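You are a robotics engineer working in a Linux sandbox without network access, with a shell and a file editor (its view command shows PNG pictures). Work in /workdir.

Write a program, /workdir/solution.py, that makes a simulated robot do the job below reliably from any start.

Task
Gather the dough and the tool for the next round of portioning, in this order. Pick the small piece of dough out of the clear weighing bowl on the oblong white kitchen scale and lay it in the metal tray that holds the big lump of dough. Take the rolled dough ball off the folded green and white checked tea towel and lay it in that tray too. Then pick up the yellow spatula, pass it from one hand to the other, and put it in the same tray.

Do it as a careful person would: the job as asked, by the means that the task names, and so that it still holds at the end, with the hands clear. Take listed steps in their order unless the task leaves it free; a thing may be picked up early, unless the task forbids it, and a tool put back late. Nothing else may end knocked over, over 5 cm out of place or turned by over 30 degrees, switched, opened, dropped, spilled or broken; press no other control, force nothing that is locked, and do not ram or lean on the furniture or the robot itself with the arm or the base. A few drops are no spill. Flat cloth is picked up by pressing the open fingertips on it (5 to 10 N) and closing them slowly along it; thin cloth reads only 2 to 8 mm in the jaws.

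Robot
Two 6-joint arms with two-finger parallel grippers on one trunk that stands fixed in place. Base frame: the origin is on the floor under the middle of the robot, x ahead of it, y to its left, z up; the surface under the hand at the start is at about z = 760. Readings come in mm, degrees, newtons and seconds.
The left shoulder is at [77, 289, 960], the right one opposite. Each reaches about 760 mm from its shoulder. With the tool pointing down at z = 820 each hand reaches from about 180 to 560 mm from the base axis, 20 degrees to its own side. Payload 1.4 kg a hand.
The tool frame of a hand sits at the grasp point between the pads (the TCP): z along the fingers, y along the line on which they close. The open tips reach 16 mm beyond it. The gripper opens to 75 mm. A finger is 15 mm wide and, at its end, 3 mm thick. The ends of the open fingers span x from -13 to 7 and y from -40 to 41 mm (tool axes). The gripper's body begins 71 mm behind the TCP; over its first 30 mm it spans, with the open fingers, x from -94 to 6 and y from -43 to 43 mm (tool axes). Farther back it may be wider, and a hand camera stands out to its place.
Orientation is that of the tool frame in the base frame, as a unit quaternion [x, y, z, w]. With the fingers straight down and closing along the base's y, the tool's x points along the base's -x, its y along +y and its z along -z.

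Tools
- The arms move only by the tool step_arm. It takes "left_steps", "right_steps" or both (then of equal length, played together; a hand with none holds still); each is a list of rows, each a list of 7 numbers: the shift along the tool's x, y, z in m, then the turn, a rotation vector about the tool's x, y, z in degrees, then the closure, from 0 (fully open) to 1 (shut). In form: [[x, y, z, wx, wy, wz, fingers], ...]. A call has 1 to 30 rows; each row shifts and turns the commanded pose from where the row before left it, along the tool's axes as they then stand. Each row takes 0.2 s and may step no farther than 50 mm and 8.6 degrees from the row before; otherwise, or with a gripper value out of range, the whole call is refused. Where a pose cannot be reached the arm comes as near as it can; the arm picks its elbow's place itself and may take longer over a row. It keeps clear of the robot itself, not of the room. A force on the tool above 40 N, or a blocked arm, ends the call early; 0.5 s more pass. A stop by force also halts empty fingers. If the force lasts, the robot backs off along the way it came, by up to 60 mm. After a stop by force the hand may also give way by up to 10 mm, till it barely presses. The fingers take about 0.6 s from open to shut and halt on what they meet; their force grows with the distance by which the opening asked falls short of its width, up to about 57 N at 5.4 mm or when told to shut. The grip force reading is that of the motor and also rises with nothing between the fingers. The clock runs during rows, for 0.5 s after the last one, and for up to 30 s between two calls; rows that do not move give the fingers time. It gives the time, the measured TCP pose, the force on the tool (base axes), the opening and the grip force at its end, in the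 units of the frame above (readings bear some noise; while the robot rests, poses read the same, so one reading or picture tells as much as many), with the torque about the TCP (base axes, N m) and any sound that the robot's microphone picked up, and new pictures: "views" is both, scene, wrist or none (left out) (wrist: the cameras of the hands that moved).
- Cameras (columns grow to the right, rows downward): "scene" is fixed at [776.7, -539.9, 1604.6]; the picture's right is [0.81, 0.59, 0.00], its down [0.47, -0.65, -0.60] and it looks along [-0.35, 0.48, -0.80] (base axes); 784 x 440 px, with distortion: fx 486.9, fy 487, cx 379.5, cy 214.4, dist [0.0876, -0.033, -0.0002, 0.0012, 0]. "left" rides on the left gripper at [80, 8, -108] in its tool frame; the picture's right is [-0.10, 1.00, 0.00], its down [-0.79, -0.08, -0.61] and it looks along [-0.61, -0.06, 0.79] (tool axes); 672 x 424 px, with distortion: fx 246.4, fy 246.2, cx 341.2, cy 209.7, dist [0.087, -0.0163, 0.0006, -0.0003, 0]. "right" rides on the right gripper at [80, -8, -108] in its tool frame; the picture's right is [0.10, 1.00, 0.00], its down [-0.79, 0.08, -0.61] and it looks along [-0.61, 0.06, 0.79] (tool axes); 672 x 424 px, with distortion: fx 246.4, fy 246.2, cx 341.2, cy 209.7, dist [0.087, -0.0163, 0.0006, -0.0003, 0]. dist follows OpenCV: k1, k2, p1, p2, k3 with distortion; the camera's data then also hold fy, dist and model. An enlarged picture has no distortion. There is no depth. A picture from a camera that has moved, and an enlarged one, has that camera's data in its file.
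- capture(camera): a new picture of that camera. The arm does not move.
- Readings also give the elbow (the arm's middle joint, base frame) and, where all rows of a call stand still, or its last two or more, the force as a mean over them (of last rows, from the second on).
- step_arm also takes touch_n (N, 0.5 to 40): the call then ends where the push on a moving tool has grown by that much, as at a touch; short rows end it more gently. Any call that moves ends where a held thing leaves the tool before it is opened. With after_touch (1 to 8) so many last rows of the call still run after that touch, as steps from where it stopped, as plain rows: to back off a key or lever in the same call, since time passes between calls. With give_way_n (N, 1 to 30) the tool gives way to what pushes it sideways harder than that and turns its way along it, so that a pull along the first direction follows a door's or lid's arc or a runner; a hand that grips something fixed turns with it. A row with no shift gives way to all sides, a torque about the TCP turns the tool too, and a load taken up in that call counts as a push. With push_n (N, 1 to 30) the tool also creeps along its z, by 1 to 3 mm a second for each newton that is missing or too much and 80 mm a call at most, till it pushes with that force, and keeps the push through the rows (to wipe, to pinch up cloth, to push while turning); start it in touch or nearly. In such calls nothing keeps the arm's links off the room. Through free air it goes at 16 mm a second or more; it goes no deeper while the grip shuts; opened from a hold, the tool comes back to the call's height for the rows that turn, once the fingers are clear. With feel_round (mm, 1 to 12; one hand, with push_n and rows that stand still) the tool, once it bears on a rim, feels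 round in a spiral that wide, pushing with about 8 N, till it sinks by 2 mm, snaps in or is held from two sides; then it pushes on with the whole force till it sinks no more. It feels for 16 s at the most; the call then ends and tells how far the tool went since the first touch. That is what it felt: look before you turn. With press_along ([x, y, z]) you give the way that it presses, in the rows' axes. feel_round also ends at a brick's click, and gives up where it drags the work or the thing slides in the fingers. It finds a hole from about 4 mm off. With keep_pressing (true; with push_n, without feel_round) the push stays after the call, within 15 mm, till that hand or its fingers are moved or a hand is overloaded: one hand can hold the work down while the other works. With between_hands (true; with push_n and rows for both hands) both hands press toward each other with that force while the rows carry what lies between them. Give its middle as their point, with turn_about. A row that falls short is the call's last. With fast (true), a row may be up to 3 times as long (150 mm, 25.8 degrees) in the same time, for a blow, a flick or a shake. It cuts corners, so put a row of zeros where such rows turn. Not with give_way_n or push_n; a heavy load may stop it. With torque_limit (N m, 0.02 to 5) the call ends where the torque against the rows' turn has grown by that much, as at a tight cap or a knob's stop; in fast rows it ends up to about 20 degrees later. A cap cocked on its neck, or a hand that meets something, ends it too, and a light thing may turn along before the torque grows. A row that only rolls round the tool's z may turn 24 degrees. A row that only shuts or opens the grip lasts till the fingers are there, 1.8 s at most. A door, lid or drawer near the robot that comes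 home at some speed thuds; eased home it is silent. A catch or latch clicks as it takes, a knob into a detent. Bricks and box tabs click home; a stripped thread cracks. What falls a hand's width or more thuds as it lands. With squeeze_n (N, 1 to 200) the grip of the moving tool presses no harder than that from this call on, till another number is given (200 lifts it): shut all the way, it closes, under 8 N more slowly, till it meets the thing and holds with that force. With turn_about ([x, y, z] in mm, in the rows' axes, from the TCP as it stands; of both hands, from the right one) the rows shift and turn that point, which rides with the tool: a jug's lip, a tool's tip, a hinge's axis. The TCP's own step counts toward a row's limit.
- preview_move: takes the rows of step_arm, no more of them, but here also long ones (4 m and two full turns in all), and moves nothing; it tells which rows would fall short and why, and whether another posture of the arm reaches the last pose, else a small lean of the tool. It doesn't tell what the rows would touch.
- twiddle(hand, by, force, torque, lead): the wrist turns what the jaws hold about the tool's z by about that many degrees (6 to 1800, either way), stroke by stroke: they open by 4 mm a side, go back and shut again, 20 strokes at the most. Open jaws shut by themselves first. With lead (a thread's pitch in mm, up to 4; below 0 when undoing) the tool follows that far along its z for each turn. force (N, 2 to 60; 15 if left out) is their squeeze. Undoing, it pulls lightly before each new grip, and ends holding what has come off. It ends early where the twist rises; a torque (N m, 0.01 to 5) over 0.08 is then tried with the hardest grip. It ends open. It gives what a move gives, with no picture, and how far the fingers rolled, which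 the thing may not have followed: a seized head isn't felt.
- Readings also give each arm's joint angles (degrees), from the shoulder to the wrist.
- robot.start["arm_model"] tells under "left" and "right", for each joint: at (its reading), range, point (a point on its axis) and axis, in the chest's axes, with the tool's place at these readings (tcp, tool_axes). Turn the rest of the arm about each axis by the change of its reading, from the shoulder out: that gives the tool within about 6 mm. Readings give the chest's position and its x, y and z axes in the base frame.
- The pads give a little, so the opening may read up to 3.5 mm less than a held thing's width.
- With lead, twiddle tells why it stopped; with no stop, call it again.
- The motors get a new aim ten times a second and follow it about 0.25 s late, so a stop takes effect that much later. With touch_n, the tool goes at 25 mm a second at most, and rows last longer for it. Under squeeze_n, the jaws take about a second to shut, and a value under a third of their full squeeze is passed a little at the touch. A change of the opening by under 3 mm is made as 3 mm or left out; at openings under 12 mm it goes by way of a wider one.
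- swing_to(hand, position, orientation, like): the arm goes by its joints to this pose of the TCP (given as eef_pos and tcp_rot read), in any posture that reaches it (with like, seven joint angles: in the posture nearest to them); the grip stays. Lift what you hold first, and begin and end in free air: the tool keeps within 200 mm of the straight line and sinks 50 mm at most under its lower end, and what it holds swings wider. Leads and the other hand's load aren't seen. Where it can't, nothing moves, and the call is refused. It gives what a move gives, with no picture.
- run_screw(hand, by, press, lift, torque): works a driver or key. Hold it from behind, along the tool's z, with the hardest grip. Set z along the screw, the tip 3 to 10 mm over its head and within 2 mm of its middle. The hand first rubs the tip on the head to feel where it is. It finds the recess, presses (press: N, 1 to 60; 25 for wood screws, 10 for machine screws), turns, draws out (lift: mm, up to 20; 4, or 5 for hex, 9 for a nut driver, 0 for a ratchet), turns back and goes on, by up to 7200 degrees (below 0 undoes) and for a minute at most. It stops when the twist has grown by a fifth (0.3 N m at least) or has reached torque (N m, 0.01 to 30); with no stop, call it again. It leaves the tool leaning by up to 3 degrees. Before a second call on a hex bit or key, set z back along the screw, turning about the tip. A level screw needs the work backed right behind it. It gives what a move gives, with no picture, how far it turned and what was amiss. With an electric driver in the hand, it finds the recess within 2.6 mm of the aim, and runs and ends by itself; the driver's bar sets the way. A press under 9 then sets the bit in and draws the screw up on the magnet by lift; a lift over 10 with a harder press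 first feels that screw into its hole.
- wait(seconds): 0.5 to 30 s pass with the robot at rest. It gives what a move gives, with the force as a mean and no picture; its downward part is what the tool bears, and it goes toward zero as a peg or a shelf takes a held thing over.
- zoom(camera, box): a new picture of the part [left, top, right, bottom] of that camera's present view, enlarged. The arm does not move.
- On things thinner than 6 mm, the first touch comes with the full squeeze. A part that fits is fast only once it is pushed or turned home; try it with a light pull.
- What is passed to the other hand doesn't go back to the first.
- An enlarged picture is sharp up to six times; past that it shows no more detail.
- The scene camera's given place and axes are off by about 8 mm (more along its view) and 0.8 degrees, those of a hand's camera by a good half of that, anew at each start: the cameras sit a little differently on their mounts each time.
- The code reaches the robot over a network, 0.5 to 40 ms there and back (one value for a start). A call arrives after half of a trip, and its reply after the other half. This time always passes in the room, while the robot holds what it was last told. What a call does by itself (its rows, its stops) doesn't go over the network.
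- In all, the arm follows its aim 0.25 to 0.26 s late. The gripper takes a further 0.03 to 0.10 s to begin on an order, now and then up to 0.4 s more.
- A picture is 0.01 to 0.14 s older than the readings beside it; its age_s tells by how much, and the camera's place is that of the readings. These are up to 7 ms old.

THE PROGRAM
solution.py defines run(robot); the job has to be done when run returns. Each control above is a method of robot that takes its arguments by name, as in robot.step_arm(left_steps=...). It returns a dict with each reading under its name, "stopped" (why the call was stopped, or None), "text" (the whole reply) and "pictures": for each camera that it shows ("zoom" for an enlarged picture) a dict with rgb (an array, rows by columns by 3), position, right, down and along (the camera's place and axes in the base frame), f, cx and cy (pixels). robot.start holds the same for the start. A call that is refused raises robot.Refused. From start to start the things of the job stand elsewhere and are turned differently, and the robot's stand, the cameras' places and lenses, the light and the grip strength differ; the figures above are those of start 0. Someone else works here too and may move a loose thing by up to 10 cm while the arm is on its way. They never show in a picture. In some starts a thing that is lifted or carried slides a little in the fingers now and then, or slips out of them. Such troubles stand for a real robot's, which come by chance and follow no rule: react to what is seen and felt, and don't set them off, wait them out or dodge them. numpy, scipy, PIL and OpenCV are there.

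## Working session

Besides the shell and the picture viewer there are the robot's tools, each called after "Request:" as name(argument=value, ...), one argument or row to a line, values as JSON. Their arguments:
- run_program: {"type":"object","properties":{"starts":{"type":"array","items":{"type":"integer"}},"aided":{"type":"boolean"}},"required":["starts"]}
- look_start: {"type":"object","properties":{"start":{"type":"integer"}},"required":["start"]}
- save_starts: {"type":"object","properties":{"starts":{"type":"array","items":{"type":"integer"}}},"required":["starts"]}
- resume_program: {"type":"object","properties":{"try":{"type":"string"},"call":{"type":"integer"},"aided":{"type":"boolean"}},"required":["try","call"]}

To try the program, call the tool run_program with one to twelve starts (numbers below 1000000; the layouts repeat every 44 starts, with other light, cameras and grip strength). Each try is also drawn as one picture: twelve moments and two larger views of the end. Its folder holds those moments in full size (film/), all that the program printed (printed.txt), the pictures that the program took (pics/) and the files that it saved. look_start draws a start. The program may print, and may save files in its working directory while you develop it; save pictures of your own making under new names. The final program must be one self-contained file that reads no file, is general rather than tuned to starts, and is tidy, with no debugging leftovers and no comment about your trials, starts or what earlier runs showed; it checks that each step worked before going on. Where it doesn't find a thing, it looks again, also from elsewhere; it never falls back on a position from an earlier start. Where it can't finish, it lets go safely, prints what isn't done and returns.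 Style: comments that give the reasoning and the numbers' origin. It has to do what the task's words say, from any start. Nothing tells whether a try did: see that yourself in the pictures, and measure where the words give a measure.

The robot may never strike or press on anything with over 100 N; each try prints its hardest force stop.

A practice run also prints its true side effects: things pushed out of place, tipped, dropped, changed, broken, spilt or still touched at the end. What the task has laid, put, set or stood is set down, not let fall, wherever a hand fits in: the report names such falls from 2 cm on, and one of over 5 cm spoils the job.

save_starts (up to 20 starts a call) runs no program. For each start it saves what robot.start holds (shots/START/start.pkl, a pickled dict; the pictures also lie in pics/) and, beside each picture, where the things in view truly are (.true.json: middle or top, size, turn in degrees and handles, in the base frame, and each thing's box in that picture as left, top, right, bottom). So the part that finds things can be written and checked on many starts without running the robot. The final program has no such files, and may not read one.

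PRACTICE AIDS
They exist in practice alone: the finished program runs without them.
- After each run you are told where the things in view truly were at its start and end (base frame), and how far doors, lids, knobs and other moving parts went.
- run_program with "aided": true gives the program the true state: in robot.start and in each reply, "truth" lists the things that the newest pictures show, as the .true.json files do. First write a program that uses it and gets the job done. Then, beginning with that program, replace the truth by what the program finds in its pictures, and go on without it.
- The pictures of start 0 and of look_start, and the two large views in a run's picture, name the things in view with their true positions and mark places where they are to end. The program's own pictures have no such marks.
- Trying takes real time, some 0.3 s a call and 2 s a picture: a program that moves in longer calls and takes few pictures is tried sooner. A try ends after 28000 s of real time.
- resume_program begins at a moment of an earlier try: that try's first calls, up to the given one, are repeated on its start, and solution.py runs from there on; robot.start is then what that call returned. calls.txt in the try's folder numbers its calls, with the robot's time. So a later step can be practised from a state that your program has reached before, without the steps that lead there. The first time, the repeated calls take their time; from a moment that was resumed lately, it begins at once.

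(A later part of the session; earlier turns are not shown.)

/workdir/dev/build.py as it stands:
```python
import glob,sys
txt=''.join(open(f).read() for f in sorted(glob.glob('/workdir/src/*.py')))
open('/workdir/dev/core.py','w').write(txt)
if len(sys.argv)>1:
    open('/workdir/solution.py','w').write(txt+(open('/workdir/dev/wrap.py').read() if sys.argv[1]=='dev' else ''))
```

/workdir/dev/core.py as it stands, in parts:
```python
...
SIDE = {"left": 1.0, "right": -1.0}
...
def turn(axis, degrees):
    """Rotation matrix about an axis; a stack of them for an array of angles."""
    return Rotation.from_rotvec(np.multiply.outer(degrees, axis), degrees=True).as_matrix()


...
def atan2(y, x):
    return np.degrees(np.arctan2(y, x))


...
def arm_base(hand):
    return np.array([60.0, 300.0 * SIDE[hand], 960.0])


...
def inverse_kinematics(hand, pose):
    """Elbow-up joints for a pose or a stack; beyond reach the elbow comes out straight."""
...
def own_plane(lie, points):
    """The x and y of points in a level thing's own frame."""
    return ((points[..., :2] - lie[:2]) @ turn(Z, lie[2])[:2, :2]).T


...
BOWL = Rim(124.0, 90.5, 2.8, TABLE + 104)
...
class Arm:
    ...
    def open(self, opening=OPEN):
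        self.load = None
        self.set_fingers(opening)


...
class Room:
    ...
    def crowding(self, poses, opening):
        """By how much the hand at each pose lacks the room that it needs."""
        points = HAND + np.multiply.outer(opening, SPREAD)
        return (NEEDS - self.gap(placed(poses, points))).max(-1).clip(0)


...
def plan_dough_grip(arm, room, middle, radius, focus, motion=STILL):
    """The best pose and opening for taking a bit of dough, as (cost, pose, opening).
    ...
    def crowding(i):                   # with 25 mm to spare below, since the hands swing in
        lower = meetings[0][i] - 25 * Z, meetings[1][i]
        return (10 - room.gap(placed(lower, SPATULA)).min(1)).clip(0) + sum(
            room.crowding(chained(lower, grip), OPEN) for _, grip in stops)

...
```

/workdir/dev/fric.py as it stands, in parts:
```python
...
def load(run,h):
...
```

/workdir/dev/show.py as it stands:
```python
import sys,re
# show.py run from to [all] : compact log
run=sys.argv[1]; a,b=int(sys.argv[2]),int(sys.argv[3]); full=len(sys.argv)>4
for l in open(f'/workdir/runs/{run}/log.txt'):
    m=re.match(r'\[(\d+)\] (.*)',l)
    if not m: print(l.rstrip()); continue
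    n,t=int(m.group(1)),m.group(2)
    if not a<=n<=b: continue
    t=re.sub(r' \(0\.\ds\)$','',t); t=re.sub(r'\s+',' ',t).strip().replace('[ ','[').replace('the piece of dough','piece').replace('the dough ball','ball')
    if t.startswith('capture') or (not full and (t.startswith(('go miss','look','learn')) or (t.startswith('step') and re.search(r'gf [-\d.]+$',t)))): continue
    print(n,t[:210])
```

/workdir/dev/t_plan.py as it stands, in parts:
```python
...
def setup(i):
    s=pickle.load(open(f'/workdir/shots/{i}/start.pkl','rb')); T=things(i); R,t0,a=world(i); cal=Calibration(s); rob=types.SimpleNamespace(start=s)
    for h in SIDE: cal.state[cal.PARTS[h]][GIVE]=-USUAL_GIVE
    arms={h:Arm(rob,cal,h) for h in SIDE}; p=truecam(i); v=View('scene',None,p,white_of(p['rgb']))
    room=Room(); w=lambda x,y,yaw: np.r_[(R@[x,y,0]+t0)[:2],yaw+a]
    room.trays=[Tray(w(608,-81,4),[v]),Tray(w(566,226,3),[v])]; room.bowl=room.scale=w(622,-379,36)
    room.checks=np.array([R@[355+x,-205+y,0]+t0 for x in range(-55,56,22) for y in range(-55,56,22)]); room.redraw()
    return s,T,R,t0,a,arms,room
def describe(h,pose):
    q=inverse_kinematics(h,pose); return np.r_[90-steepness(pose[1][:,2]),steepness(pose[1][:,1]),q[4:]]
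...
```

```bash
cd /workdir; python dev/show.py 019_start17 0 400 | grep -v "(moved)\|plan_dough_place\|grip inf\|223. -463\|tray scene" | cut -c1-200 | head -90
```

```text
1 travel left [223. 463. 1020.] tilt 0 q [45. 1. 92. 85. -0. -0.] miss [0.8 -0.4 -2. ]
4 travel right [434.2 -234. 970. ] tilt 10 q [10. 24. 73. 69. 0. -0.] miss [1.9 -0.9 0.9]
6 travel right [458.5 -265.1 940. ] tilt 25 q [3. 17. 91. 49. 16. 47.] miss [-1.8 -1.5 -3.7]
8 travel right [440.6 -122.5 940. ] tilt 18 q [27. 31. 70. 66. -15. -47.] miss [1.5 0.1 -1.4]
11 travel left [330. -21.7 970. ] tilt 10 q [-50. 35. 57. 75. -0. -0.] miss [-2.6 0.9 1. ]
13 travel left [394.2 -98.3 940. ] tilt 25 q [-52. 48. 41. 67. 16. 46.] miss [0.7 0.4 0.9]
15 travel left [581.6 160.2 940. ] tilt 33 q [-13. 41. 57. 48. -16. -46.] miss [-3.2 -0.2 -1.5]
16 fit tray right reach 125 -> [657. 219.6 5. ] 0.38 (2.0s)
16 fit tray right reach 125 -> [655. 213.6 3.5] 0.48 (2.0s)
16 fit bowl scene reach 85 -> [713. -375.3 37. ] 0.73 [('weighing bowl', [722.0, -379.0, 833.0], -144.0)] (1.5s)
16 plan_pass left give [-1. 0. 12.5] take [52.5 -0. -8.6] meet [500. 60. 930.] (2.7s)
17 travel left [223. 463. 1020.] tilt 0 q [45. 2. 93. 85. 2. 1.] miss [0. -0.4 -0.9]
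18 fit bowl scene reach 60 -> [713. -377.3 37. ] 0.73 [('weighing bowl', [722.0, -379.0, 833.0], -144.0)]
18 plan_dough_grip 8.8 right [727. -337.7 824.6] tilt 46 q [-3. 71. 38. 22. -3. -13.] radius 13.0 focus [0. 0. 0.] crowd 2.8 open 40
19 travel right [637.8 -350.6 1010. ] tilt 40 q [-3. 47. 36. 53. -4. 0.] miss [0.8 0.3 -0.4]
20 spot piece right True mark 30 used True [737.5 -341. 813.5] err [-5.5 -5. 1.5] size 15.4 slim 1.53
20 plan_dough_grip 11.7 right [730.5 -340.9 825.6] tilt 46 q [-2. 72. 34. 24. -7. -17.] radius 12.5 focus [-12.6 -10.6 0. ] crowd 0.0 open 51
20 plan_bowl_turn 3.8 [683.2 -373.8 127. ] (3.6s)
20 plan_stroke right [597.6 -373.1 855.3] tilt 43 q [3. 60. 46. 67. -46. -111.] from [713. -377.3 37. ] to [683.2 -373.8 127. ] goal [683.2 -373.8 127. ]
21 travel right [594.7 -342.4 888.1] tilt 43 q [7. 62. 36. 79. -46. -116.] miss [-1.9 0.1 -7.4]
23 settle right miss [-2.5 0.4 -3. ] rot [-0.1 0.6 0.4]
38 fit bowl scene reach 60 -> [744.2 -358.8 52. ] 0.79 [('weighing bowl', [753.0, -360.0, 833.0], -127.0)]
38 plan_stroke right [631.9 -383.4 854.5] tilt 48 q [2. 60. 49. 51. -48. -90.] from [744.2 -358.8 52. ] to [683.2 -373.8 127. ] goal [683.2 -373.8 127. ]
39 travel right [622. -351.7 884.8] tilt 48 q [6. 58. 46. 59. -49. -95.] miss [0.4 0.4 -0.1]
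43 settle right miss [1.5 1.7 -0.8] rot [-0. -0.5 -0.2]
59 fit bowl scene reach 60 -> [677.2 -383.8 148. ] 0.67 [('weighing bowl', [686.0, -383.0, 833.0], -32.0)]
59 plan_stroke right [559.1 -346.7 858.3] tilt 18 q [3. 42. 76. 41. -9. 70.] from [677.2 -383.8 148. ] to [683.2 -373.8 127. ] goal [683.2 -373.8 127. ]
61 travel right [545.9 -342.1 901.1] tilt 18 q [4. 37. 76. 48. -10. 70.] miss [0.2 -1.9 0.8]
64 settle right miss [0.7 1.4 -2.3] rot [0. 0.4 -0. ]
73 fit bowl scene reach 60 -> [697.2 -362.8 132. ] 0.74 [('weighing bowl', [705.0, -362.0, 833.0], -45.0)]
73 plan_stroke right [581.6 -336.6 858.3] tilt 18 q [-8. 45. 71. 43. 1. -76.] from [697.2 -362.8 132. ] to [683.2 -373.8 127. ] goal [683.2 -373.8 127. ]
74 travel right [567.7 -337.5 901.1] tilt 18 q [-9. 40. 70. 49. 1. -76.] miss [-2.2 -0.6 -1.5]
76 settle right miss [-0.6 -0.2 2. ] rot [-0.1 0.2 0. ]
84 fit bowl scene reach 60 -> [694.2 -364.8 133. ] 0.74 [('weighing bowl', [703.0, -364.0, 833.0], -46.0)]
84 plan_stroke right [583.3 -361.2 858.3] tilt 18 q [-12. 53. 58. 51. 7. -57.] from [694.2 -364.8 133. ] to [683.2 -373.8 127. ] goal [683.2 -373.8 127. ]
85 travel right [570.2 -366. 901.1] tilt 18 q [-13. 48. 56. 57. 7. -56.] miss [1. -3.5 -0.6]
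88 settle right miss [0. -0.9 -1.2] rot [-0.1 0. 0.1]
95 fit bowl scene reach 60 -> [690.2 -379.8 124. ] 0.74 [('weighing bowl', [699.0, -378.0, 833.0], -55.0)]
95 plan_dough_grip 1.2 right [650.7 -356.6 821.8] tilt 36 q [-8. 64. 45. 40. 21. 39.] radius 12.5 focus [-12.6 -10.6 0. ] crowd 0.0 open 39
96 travel right [578. -345.3 1010. ] tilt 30 q [-3. 41. 44. 62. -3. 0.] miss [1.6 -1.4 -0.1]
97 spot piece right True mark 31 used True [650.7 -361.9 813.5] err [-6.3 -4.9 1.5] size 15.1 slim 1.51
97 plan_dough_grip 1.1 right [646.7 -359.5 822.1] tilt 30 q [-2. 65. 42. 43. -17. -24.] radius 12.3 focus [11.1 -10.5 0. ] crowd 0.0 open 39
98 travel right [613.9 -356.2 932.1] tilt 30 q [-2. 52. 41. 56. -17. -24.] miss [1.5 -3.1 -1.1]
99 spot piece right True mark 31 used True [651.8 -361.2 813.1] err [-5.2 -4.2 1.1] size 14.5 slim 1.39
101 spot piece right True mark 31 used True [652.8 -361.2 812.4] err [-4.2 -4.2 0.4] size 13.5 slim 1.30
104 spot piece right True mark 31 used False [652.8 -361.2 812.4] err [-4.2 -4.2 0.4]
107 settle right miss [0.3 0.5 2.3] rot [-0. -0.1 -0.2]
112 follow_grip True [2.9 0. 12.7]
115 travel right [659. -180. 829.1] tilt 35 q [13. 63. 46. 32. -3. 0.] miss [-3.8 -1.2 -7.3]
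117 follow_grip True [2.9 0. 12.7]
118 settle right miss [0.8 0.5 -1.8] rot [0.2 0.2 -0.1]
123 spot piece right True mark 32 used True [675.6 -178.3 773.5] err [-6.4 -4.3 2.5] size 13.8 slim 1.40
123 deliver piece done (19.1s)
126 fit bowl scene reach 60 -> [690.2 -379.8 124. ] 0.75 [('weighing bowl', [699.0, -378.0, 833.0], -56.0)]
126 plan_stroke right [679.9 -494.8 855.3] tilt 43 q [-21. 72. 27. 37. 13. -7.] from [690.2 -379.8 124. ] to [713. -377.3 37. ] goal [713. -377.3 37. ]
127 travel right [649.1 -496.1 888.1] tilt 43 q [-22. 58. 47. 31. 14. -6.] miss [1.1 -0.1 0.6]
129 settle right miss [-2.3 0.1 -1.5] rot [0.1 0.2 0.2]
144 fit bowl scene reach 60 -> [695. -357.3 55. ] 0.74 [('weighing bowl', [703.0, -358.0, 833.0], -125.0)]
144 plan_stroke right [585.2 -410. 858.3] tilt 18 q [-17. 55. 54. 52. 6. -59.] from [695. -357.3 55. ] to [713. -377.3 37. ] goal [713. -377.3 37. ]
145 travel right [571.7 -413.2 901.1] tilt 18 q [-18. 50. 53. 58. 6. -58.] miss [2.1 -4.5 -0.8]
147 settle right miss [-3.5 -0.6 -1.9] rot [-0.2 0.6 -0.1]
159 fit bowl scene reach 60 -> [714. -391.3 32.5] 0.73 [('weighing bowl', [723.0, -390.0, 833.0], -149.0)]
159 plan_stroke right [600. -376. 858.3] tilt 18 q [0. 56. 52. 53. -11. 65.] from [714. -391.3 32.5] to [713. -377.3 37. ] goal [713. -377.3 37. ]
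160 travel right [587.7 -369.5 901.1] tilt 18 q [1. 51. 51. 59. -11. 65.] miss [-0.8 -4.1 1.6]
164 settle right miss [-2.1 -1. -5.7] rot [0.1 0.5 -0.1]
171 fit bowl scene reach 60 -> [716. -379.3 37. ] 0.78 [('weighing bowl', [725.0, -378.0, 833.0], -143.0)]
171 withdraw
171 cpu 44.62236696
```

```bash
cd /workdir; cat dev/replay.py | head -40; cat dev/t_stroke.py; cat dev/t_plan.py | head -40
cat > dev/t_pinch.py <<'E'
import sys,pickle,re,glob; sys.path.insert(0,'/workdir/dev')
from core import *
np.set_printoptions(precision=1,suppress=True,linewidth=200)
for run in sys.argv[1:]:
    rec=pickle.load(open(f'/workdir/runs/{run}/rec.pkl','rb'))
    bowl=None; prev=None; pend=None
    for n,(name,k,r) in enumerate(rec):
        for t in r.get('truth') or []:
            if t['name']=='weighing bowl':
                bowl=np.r_[t['centre'][:2],t['yaw']]
                if pend: print('      bowl after',bowl,t['centre'][2]); pend=None
        if name=='step_arm' and k.get('squeeze_n')==25:
            h='left' if 'left_steps' in k else 'right'
            p0=np.array(prev[h+'_eef_pos']);R0=Rotation.from_quat(prev[h+'_tcp_rot']).as_matrix()
            p1=np.array(r[h+'_eef_pos']);R1=Rotation.from_quat(r[h+'_tcp_rot']).as_matrix()
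            x,y=own_plane(bowl,p0)
            i=np.linalg.norm(BOWL.points-[x,y],axis=1).argmin(); nrm=turn(Z,bowl[2]+BOWL.normals[i])
            rv=Rotation.from_matrix(R1@R0.T).as_rotvec(degrees=True)
            cl=R0[:,1]*np.sign(R0[:,1]@nrm[:,0]); cl=cl@nrm
            print(run,n,'own %.0f %.0f'%(x,y),'lean %.0f yawoff %.0f'%(atan2(-cl[2],np.hypot(*cl[:2])),atan2(cl[1],cl[0])),'x.z %.2f'%R0[2,0],'| w',r[h+'_gripper_width'],'shift(n,t,z)',(p1-p0)@nrm,'rot',rv@nrm,'bowl',bowl); pend=1
        if name in('step_arm','start'): prev=r
E
python dev/t_pinch.py 017_start5 017_start7 017_start4 019_start4 019_start5 019_start7 019_start17
```

```text
"""replay(run, hook): run the run's own solution.py on its recorded replies; hook(n, name, kwargs, reply, G) after each call"""
import pickle, sys, numpy as np, io, contextlib
class Done(BaseException): pass
def replay(run, hook=None, upto=10**9, src=None):
    rec=pickle.load(open(f'/workdir/runs/{run}/rec.pkl','rb'))
    txt=open(src or f'/workdir/runs/{run}/solution.py').read().split('# ======== development only')[0]
    G={'__name__':'sol'}; exec(compile(txt,'sol','exec'),G)
    init=G['Bench'].__init__
    def bi(s,robot): G['B']=s; init(s,robot)
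    G['Bench'].__init__=bi
    di=G['Dough'].__init__
    def dd(s,*a,**k): G.setdefault('D',[]).append(s); di(s,*a,**k)
    G['Dough'].__init__=dd
    class R:
        Refused=type('Refused',(Exception,),{}); start=rec[0][2]; n=0
        def __getattr__(s,name):
            def call(**k):
                if hook: hook(s.n,rec,G)      # state after call n
                s.n+=1
                if s.n>upto or s.n>=len(rec): raise Done
                assert rec[s.n][0]==name,(s.n,name,rec[s.n][0])
                return rec[s.n][2]
            return call
    try: G['run'](R())
    except Done: pass
    return G,rec
def truth(rec,n,name,near=None):
    for i in range(n,-1,-1):
        ts=[t for t in rec[i][2].get('truth') or [] if t['name']==name and 'centre' in t]
        if near is not None: ts=[t for t in ts if np.linalg.norm(np.array(t['centre'])-near)<40]
        if ts: return ts[0],i
    return None,None
from t_plan import *
np.set_printoptions(precision=1)
for i in map(int,sys.argv[1:]):
    s,T,R,t0,a,arms,room=setup(i); c=np.array(T['dough piece']['centre']); h=min(SIDE,key=lambda h:np.linalg.norm(c-arm_base(h))); f=R@[12.5,11,0]; arm=arms[h]
    t=time.time(); cost,goal=plan_bowl_turn(arm,room,c,11.3,f); print(i,'%.1f'%cost,goal-room.scale,'%.0fs'%(time.time()-t))
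    for g in (goal,room.scale):
        for _ in range(4):
            if np.linalg.norm(room.bowl-g)<8: break
            grip,way=plan_stroke(arm,room,g); p=chained(level_pose(room.bowl,0),grip)
            print('    ',way[-1]-room.scale,'tilt %.0f'%(90-steepness(grip[1][:,2])),'crowd %.1f'%room.crowding(p,RIM_OPENING),inverse_kinematics(h,p).round(),inverse_kinematics(h,chained(level_pose(way[-1],0),grip)).round(),'back',arm.spare(backed(p,45)).round()); room.bowl=way[-1]; room.redraw()
import sys; sys.path.insert(0,'/workdir/dev')
from core import *
import pickle,types,time
from truecam import things,truecam,world
np.set_printoptions(precision=0,suppress=True,linewidth=190)
def setup(i):
    s=pickle.load(open(f'/workdir/shots/{i}/start.pkl','rb')); T=things(i); R,t0,a=world(i); cal=Calibration(s); rob=types.SimpleNamespace(start=s)
    for h in SIDE: cal.state[cal.PARTS[h]][GIVE]=-USUAL_GIVE
    arms={h:Arm(rob,cal,h) for h in SIDE}; p=truecam(i); v=View('scene',None,p,white_of(p['rgb']))
    room=Room(); w=lambda x,y,yaw: np.r_[(R@[x,y,0]+t0)[:2],yaw+a]
    room.trays=[Tray(w(608,-81,4),[v]),Tray(w(566,226,3),[v])]; room.bowl=room.scale=w(622,-379,36)
    room.checks=np.array([R@[355+x,-205+y,0]+t0 for x in range(-55,56,22) for y in range(-55,56,22)]); room.redraw()
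    return s,T,R,t0,a,arms,room
def describe(h,pose):
    q=inverse_kinematics(h,pose); return np.r_[90-steepness(pose[1][:,2]),steepness(pose[1][:,1]),q[4:]]
if __name__=='__main__':
  for i in (list(map(int,sys.argv[1:])) or range(40)):
    s,T,R,t0,a,arms,room=setup(i); t=time.time(); o=[]
    for n,ax in (('dough piece',R@[cos(36),sin(36),0]*12),('dough ball',np.zeros(3))):
        c=np.array(T[n]['centre']); P=[(*plan_dough_grip(arms[h],room,c,ax),h) for h in SIDE]; cost,pose,op,h=min(P,key=lambda p:p[0])
        held=(c-pose[0])@pose[1]; pc,pp=plan_dough_place(arms[h],room,room.trays[0],held,None)
        o+=[h[0],round(np.linalg.norm((c-arm_base(h))[:2])),'c%.1f'%cost,'crowd %.1f'%room.crowding(pose,op),describe(h,pose),'z%.0f'%held[2],'place %.1f'%pc,'|']
    print(i,*o,round(time.time()-t,1),flush=True)
017_start7 26 own 121 -58 lean 20 yawoff 0 x.z -0.36 | w 3.6 shift(n,t,z) [-19.5   0.   12.9] rot [-0.7  5.3 -0.9] bowl [ 726. -161. -136.]
      bowl after [ 714. -165. -136.] 839.0
017_start7 45 own -24 -88 lean 21 yawoff 0 x.z -0.04 | w 2.7 shift(n,t,z) [-6.7 -0.6  4.3] rot [0.3 2.  0.2] bowl [ 684. -177.  -74.]
      bowl after [ 693. -175.  -74.] 836.0
017_start7 170 own 115 -54 lean 21 yawoff 10 x.z -0.51 | w 6.3 shift(n,t,z) [-9.9  6.1 10.1] rot [1.4 3.3 0.1] bowl [ 679. -180.  -80.]
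      bowl after [ 688. -181.  -79.] 839.0
019_start4 24 own 104 -67 lean 19 yawoff 7 x.z -0.46 | w 6.1 shift(n,t,z) [-13.4  -1.9   6.3] rot [-0.9  3.4 -0.5] bowl [ 677. -385. -147.]
      bowl after [ 665. -383. -146.] 838.0
019_start4 40 own -51 -87 lean 18 yawoff -4 x.z 0.02 | w 4.8 shift(n,t,z) [-8.7  2.   2. ] rot [ 0.2  1.8 -0.1] bowl [ 655. -370.  -69.]
      bowl after [ 647. -374.  -67.] 836.0
019_start4 79 own 98 -70 lean 20 yawoff 12 x.z -0.47 | w 6.7 shift(n,t,z) [-7.8  3.3  6.9] rot [0.7 2.2 0.1] bowl [ 655. -381.  -74.]
      bowl after [ 654. -380.  -74.] 836.0
019_start5 26 own -96 -64 lean 18 yawoff -16 x.z -0.70 | w 7.1 shift(n,t,z) [-6.5 -3.6  5.4] rot [-0.6  2.1 -0.1] bowl [ 777.  169. -103.]
      bowl after [ 765.  167. -105.] 839.0
019_start5 41 own -105 -63 lean 20 yawoff -4 x.z -0.30 | w 7.1 shift(n,t,z) [-8.6  1.7  3.3] rot [-0.   2.3 -0.2] bowl [758. 191. -44.]
      bowl after [762. 188. -48.] 838.0
019_start5 54 own -127 -39 lean 19 yawoff -0 x.z -0.02 | w 6.5 shift(n,t,z) [-19.9   3.7  10.5] rot [0.9 4.7 0.3] bowl [759. 177. -18.]
      bowl after [758. 173. -25.] 840.0
019_start5 97 own -115 -57 lean 18 yawoff -9 x.z -0.69 | w 5.0 shift(n,t,z) [-20.3  -1.6  18.2] rot [0.6 7.2 1.9] bowl [761. 150. -45.]
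      bowl after [751. 153. -46.] 841.0
019_start5 112 own -89 -72 lean 17 yawoff -15 x.z -0.69 | w 8.6 shift(n,t,z) [-6.8 -3.8  8.6] rot [-0.4  2.5 -0.4] bowl [ 733.  165. -110.]
      bowl after [ 746.  162. -109.] 837.0
019_start7 25 own 134 -155 lean 20 yawoff 1 x.z -0.64 | w 0.0 shift(n,t,z) [ 0.8 -1.5 -2.5] rot [-0.8 -0.6  0.3] bowl [ 788. -117. -108.]
      bowl after [ 788. -117. -108.] 822.0
019_start7 44 own 120 -127 lean 21 yawoff -11 x.z -0.63 | w 0.0 shift(n,t,z) [ 1.4 -0.4 -4.3] rot [-0.2 -0.6 -0. ] bowl [ 788. -117. -108.]
      bowl after [ 788. -117. -108.] 822.0
019_start7 64 own 122 -127 lean 21 yawoff -11 x.z -0.63 | w 0.0 shift(n,t,z) [ 1.1  0.2 -6.3] rot [-0.  -0.7 -0.1] bowl [ 788. -117. -108.]
      bowl after [ 788. -117. -108.] 822.0
019_start7 84 own 121 -127 lean 20 yawoff -11 x.z -0.64 | w 0.0 shift(n,t,z) [-0.7 -0.5 -2.5] rot [ 0.3 -0.  -0.4] bowl [ 788. -117. -108.]
      bowl after [ 788. -117. -108.] 822.0
019_start7 104 own 122 -127 lean 21 yawoff -12 x.z -0.63 | w 0.0 shift(n,t,z) [ 0.7 -1.  -3.4] rot [-0.1 -0.5  0.1] bowl [ 788. -117. -108.]
      bowl after [ 788. -117. -108.] 822.0
019_start17 24 own 76 -104 lean 21 yawoff 17 x.z -0.63 | w 0.0 shift(n,t,z) [-1.1 -0.4  5.1] rot [-0.5  0.7 -0.1] bowl [ 730. -384. -136.]
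      bowl after [ 730. -384. -136.] 833.0
019_start17 44 own 48 -86 lean 21 yawoff 12 x.z -0.70 | w 3.5 shift(n,t,z) [-5.6  0.2  6.8] rot [ 0.   2.4 -1.1] bowl [ 737. -354. -109.]
      bowl after [ 724. -355. -108.] 836.0
019_start17 65 own -134 -23 lean 22 yawoff 4 x.z 0.03 | w 4.3 shift(n,t,z) [-20.8  -2.9  15.5] rot [-0.8  5.7 -1.1] bowl [ 701. -377.  -27.]
      bowl after [ 706. -370.  -27.] 841.0
019_start17 77 own -107 -61 lean 20 yawoff 5 x.z -0.07 | w 9.4 shift(n,t,z) [-8.   0.9  1.4] rot [-0.3  1.7 -0.1] bowl [ 711. -355.  -41.]
      bowl after [ 713. -357.  -45.] 837.0
019_start17 89 own -88 -81 lean 19 yawoff 7 x.z -0.08 | w 3.1 shift(n,t,z) [-14.3   2.    7. ] rot [0.8 3.7 0.8] bowl [ 711. -368.  -48.]
      bowl after [ 700. -378.  -54.] 837.0
019_start17 130 own 74 -72 lean 15 yawoff -1 x.z -0.67 | w 3.1 shift(n,t,z) [-5.8  2.9  5. ] rot [ 0.7  2.  -0.2] bowl [ 671. -390.  -38.]
      bowl after [ 670. -390.  -39.] 838.0
019_start17 148 own 112 -63 lean 18 yawoff 9 x.z -0.08 | w 3.5 shift(n,t,z) [-18.1  -1.5  16.2] rot [-1.1  4.8  1.1] bowl [ 709. -365. -131.]
      bowl after [ 705. -369. -130.] 840.0
019_start17 165 own 89 -78 lean 22 yawoff 2 x.z 0.03 | w 6.6 shift(n,t,z) [-13.6  -2.   11.4] rot [-0.5  4.1 -0.8] bowl [ 725. -389. -148.]
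      bowl after [ 728. -378. -143.] 838.0
```

```bash
cd /workdir; cat > dev/t_track.py <<'E'
import sys,pickle,numpy as np
run,name,a,b=sys.argv[1],sys.argv[2],int(sys.argv[3]),int(sys.argv[4])
rec=pickle.load(open(f'/workdir/runs/{run}/rec.pkl','rb'))
for n in range(a,min(b+1,len(rec))):
    nm,k,r=rec[n]
    h='left' if 'left_steps' in k else 'right'
    print(n,nm,r.get('time'),r.get(h+'_eef_pos'),[(t['centre'],t.get('yaw')) for t in r.get('truth') or [] if t['name']==name], r.get('heard',''))
E
python dev/t_track.py 019_start7 "weighing bowl" 19 36; python dev/t_track.py 019_start17 "weighing bowl" 19 36; cat runs/019_start7/calls.txt | sed -n 18,28p | cut -c1-200
```

```text
19 step_arm 69.3 [614.4, -148.4, 1017.5] [([722.0, -178.0, 833.0], -144.0)] 
20 capture None None [([722.0, -178.0, 833.0], -144.0)] 
21 step_arm 80.1 [579.5, -166.1, 877.3] [([722.0, -178.0, 833.0], -144.0)] 
22 step_arm 81.6 [579.5, -166.2, 877.3] [([722.0, -178.0, 833.0], -144.0)] 
23 step_arm 84.9 [600.9, -192.9, 858.6] [([738.0, -150.0, 844.0], -116.0)] 
24 step_arm 86.5 [599.4, -197.1, 848.7] [([731.0, -142.0, 854.0], -108.0)] 
25 step_arm 89.2 [598.3, -195.8, 846.2] [([788.0, -117.0, 822.0], -108.0)] 
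26 step_arm 91.0 [583.5, -197.8, 844.0] [([788.0, -117.0, 822.0], -108.0)] 
27 step_arm 92.7 [567.9, -201.1, 842.7] [([788.0, -117.0, 822.0], -108.0)] 
28 step_arm 95.6 [580.8, -231.2, 848.5] [([788.0, -117.0, 822.0], -108.0)] 
29 step_arm 98.6 [598.4, -261.2, 849.7] [([788.0, -117.0, 822.0], -108.0)] 
30 step_arm 101.3 [622.6, -283.7, 855.5] [([788.0, -117.0, 822.0], -108.0)] 
31 step_arm 104.1 [649.4, -301.3, 855.7] [([788.0, -117.0, 822.0], -108.0)] 
32 step_arm 106.8 [683.1, -311.0, 858.4] [([788.0, -117.0, 822.0], -108.0)] 
33 step_arm 109.6 [712.1, -309.5, 852.9] [([788.0, -117.0, 822.0], -108.0)] 
34 step_arm 111.1 [709.9, -308.7, 840.9] [([788.0, -117.0, 822.0], -108.0)] 
35 step_arm 113.5 [682.0, -325.1, 867.9] [([788.0, -117.0, 822.0], -108.0)] 
36 step_arm 115.7 [679.6, -322.9, 909.3] [([788.0, -117.0, 822.0], -108.0)] 
19 step_arm 70.6 [643.9, -343.2, 1021.6] [([722.0, -379.0, 833.0], -144.0)] 
20 capture None None [([722.0, -379.0, 833.0], -144.0)] 
21 step_arm 80.9 [598.6, -331.4, 888.3] [([722.0, -379.0, 833.0], -144.0)] 
22 step_arm 82.6 [597.4, -331.7, 885.9] [([722.0, -379.0, 833.0], -144.0)] 
23 step_arm 85.8 [602.8, -362.1, 861.5] [([730.0, -384.0, 833.0], -136.0)] 
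24 step_arm 88.5 [604.0, -362.3, 866.6] [([730.0, -384.0, 833.0], -136.0)] 
25 step_arm 90.2 [589.6, -360.5, 864.0] [([730.0, -384.0, 833.0], -136.0)] 
26 step_arm 91.9 [574.3, -358.7, 864.6] [([730.0, -384.0, 833.0], -136.0)] 
27 step_arm 94.7 [575.9, -391.4, 865.0] [([730.0, -384.0, 833.0], -136.0)] 
28 step_arm 97.4 [586.9, -420.5, 866.7] [([730.0, -384.0, 833.0], -136.0)] 
29 step_arm 100.1 [608.9, -449.6, 869.2] [([730.0, -384.0, 833.0], -136.0)] 
30 step_arm 102.8 [630.2, -468.8, 870.1] [([730.0, -384.0, 833.0], -136.0)] 
31 step_arm 105.6 [658.5, -482.8, 868.6] [([739.0, -381.0, 833.0], -129.0)] 
32 step_arm 108.3 [687.1, -485.6, 869.4] [([745.0, -375.0, 833.0], -125.0)] 
33 step_arm 109.8 [683.5, -484.5, 860.0] [([753.0, -359.0, 833.0], -127.0)] 
34 step_arm 112.1 [655.0, -489.8, 894.1] [([753.0, -360.0, 833.0], -127.0)] 
35 step_arm 113.9 [653.5, -489.3, 909.0] [([753.0, -360.0, 833.0], -127.0)] 
36 step_arm 119.1 [222.3, -468.6, 1017.0] [] 
18 61.5 s capture
19 69.3 s step_arm
20 69.3 s capture
21 80.1 s step_arm
22 81.6 s step_arm
23 84.9 s step_arm
24 86.5 s step_arm
25 89.2 s step_arm
26 91.0 s step_arm
27 92.7 s step_arm
28 95.6 s step_arm
```

View /workdir/runs/019_start7/film/03_93s.png

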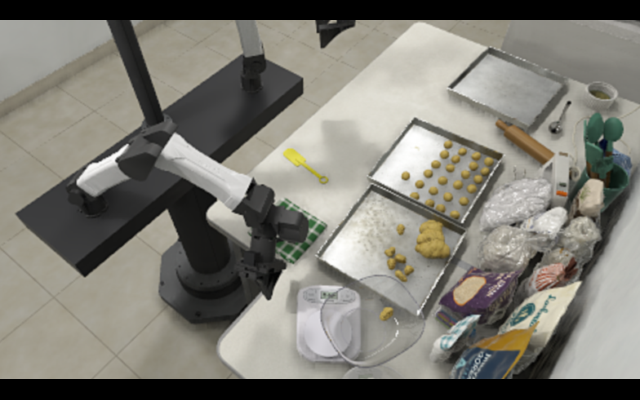

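```bash
cd /workdir; python dev/build.py; cat > dev/t_direct.py <<'E'
from t_plan import *
np.set_printoptions(precision=0)
for i in (list(map(int,sys.argv[1:])) or range(40)):
    s,T,R,t0,a,arms,room=setup(i); c=np.array(T['dough piece']['centre']); f=R@[12.5,11,0]
    cost,pose,op,h=min([(*plan_dough_grip(arms[h],room,c,12,f),h) for h in SIDE],key=lambda p:p[0])
    held=(c-pose[0])@pose[1]
    print(i,h[0],round(np.linalg.norm((c-arm_base(h))[:2])),'c%.1f'%cost,'crowd %.1f'%room.crowding(pose,op),describe(h,pose),'open %.0f'%op,'held',held,'elbow %.0f'%inverse_kinematics(h,pose)[2],flush=True)
E
cd dev; time python t_direct.py | sort -k3 -n
```

```text
34 r 453 c0.4 crowd 0.0 [ 6.  0.  4. 48.] open 38 held [-0.  0.  9.] elbow 69
39 r 453 c0.4 crowd 0.0 [ 6.  0.  4. 48.] open 38 held [-0.  0.  9.] elbow 69
16 r 469 c0.4 crowd 0.0 [ 9.  0.  8. 58.] open 38 held [-1. -0.  9.] elbow 66
0 r 584 c1.7 crowd 0.0 [30.  0. 20. 39.] open 38 held [ 0. -0. 10.] elbow 35
1 r 584 c1.7 crowd 0.0 [30.  0. 20. 39.] open 38 held [ 0. -0. 10.] elbow 35
11 r 584 c1.7 crowd 0.0 [30.  0. 20. 39.] open 38 held [ 0. -0. 10.] elbow 35
12 r 584 c1.7 crowd 0.0 [30.  0. 20. 39.] open 38 held [ 0. -0. 10.] elbow 35
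15 r 584 c1.7 crowd 0.0 [30.  0. 20. 39.] open 38 held [ 0. -0. 10.] elbow 35
18 r 584 c1.7 crowd 0.0 [30.  0. 20. 39.] open 38 held [ 0. -0. 10.] elbow 35
19 r 584 c1.7 crowd 0.0 [30.  0. 20. 39.] open 38 held [ 0. -0. 10.] elbow 35
2 r 584 c1.7 crowd 0.0 [30.  0. 20. 39.] open 38 held [ 0. -0. 10.] elbow 35
20 r 584 c1.7 crowd 0.0 [30.  0. 20. 39.] open 38 held [ 0. -0. 10.] elbow 35
24 r 584 c1.7 crowd 0.0 [30.  0. 20. 39.] open 38 held [ 0. -0. 10.] elbow 35
26 r 584 c1.7 crowd 0.0 [30.  0. 20. 39.] open 38 held [ 0. -0. 10.] elbow 35
27 r 584 c1.7 crowd 0.0 [30.  0. 20. 39.] open 38 held [ 0. -0. 10.] elbow 35
3 r 584 c1.7 crowd 0.0 [30.  0. 20. 39.] open 38 held [ 0. -0. 10.] elbow 35
30 r 584 c1.7 crowd 0.0 [30.  0. 20. 39.] open 38 held [ 0. -0. 10.] elbow 35
31 r 584 c1.7 crowd 0.0 [30.  0. 20. 39.] open 38 held [ 0. -0. 10.] elbow 35
33 r 584 c1.7 crowd 0.0 [30.  0. 20. 39.] open 38 held [ 0. -0. 10.] elbow 35
37 r 584 c1.7 crowd 0.0 [30.  0. 20. 39.] open 38 held [ 0. -0. 10.] elbow 35
38 r 584 c1.7 crowd 0.0 [30.  0. 20. 39.] open 38 held [ 0. -0. 10.] elbow 35
6 r 584 c1.7 crowd 0.0 [30.  0. 20. 39.] open 38 held [ 0. -0. 10.] elbow 35
13 r 589 c2.6 crowd 0.0 [  27.    0.   25. -111.] open 39 held [-0.  0.  9.] elbow 29
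22 r 589 c2.6 crowd 0.0 [  27.    0.   25. -111.] open 39 held [-0.  0.  9.] elbow 29
23 r 589 c2.6 crowd 0.0 [  27.    0.   25. -111.] open 39 held [-0.  0.  9.] elbow 29
29 r 589 c2.6 crowd 0.0 [  27.    0.   25. -111.] open 39 held [-0.  0.  9.] elbow 29
36 r 589 c2.6 crowd 0.0 [  27.    0.   25. -111.] open 39 held [-0.  0.  9.] elbow 29
8 r 589 c2.6 crowd 0.0 [  27.    0.   25. -111.] open 39 held [-0.  0.  9.] elbow 29
9 r 589 c2.6 crowd 0.0 [  27.    0.   25. -111.] open 39 held [-0.  0.  9.] elbow 29
28 r 599 c3.8 crowd 0.0 [  22.    5.   18. -112.] open 38 held [ 2. -0. 11.] elbow 31
10 r 633 c10.0 crowd 0.0 [ 40.  10.   2. -13.] open 49 held [ 4.  0. 13.] elbow 49
14 r 633 c10.0 crowd 0.0 [ 40.  10.   2. -13.] open 49 held [ 4.  0. 13.] elbow 49
21 r 634 c10.5 crowd 0.0 [37. 10.  7. -8.] open 49 held [ 4.  0. 13.] elbow 35
4 r 634 c10.5 crowd 0.0 [37. 10.  7. -8.] open 49 held [ 4.  0. 13.] elbow 35
35 r 639 c10.4 crowd 0.0 [40. 10.  6. -8.] open 50 held [ 4.  0. 13.] elbow 43
25 l 677 c22.3 crowd 8.7 [49. 10. 13. -2.] open 55 held [ 4. -0. 14.] elbow 34
17 r 684 c18.2 crowd 0.2 [ 47.  15.   1. -20.] open 51 held [ 6. -0. 15.] elbow 27
7 r 702 c22.8 crowd 6.0 [ 53.  15. -11. -28.] open 49 held [ 5. -0. 15.] elbow 31
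32 l 708 c33.7 crowd 23.5 [54.  5.  4. -3.] open 55 held [ 2. -0. 12.] elbow 28
5 l 708 c33.7 crowd 23.5 [54.  5.  4. -3.] open 55 held [ 2. -0. 12.] elbow 28
real	0m27.053s
user	0m33.811s
sys	0m0.560s
```

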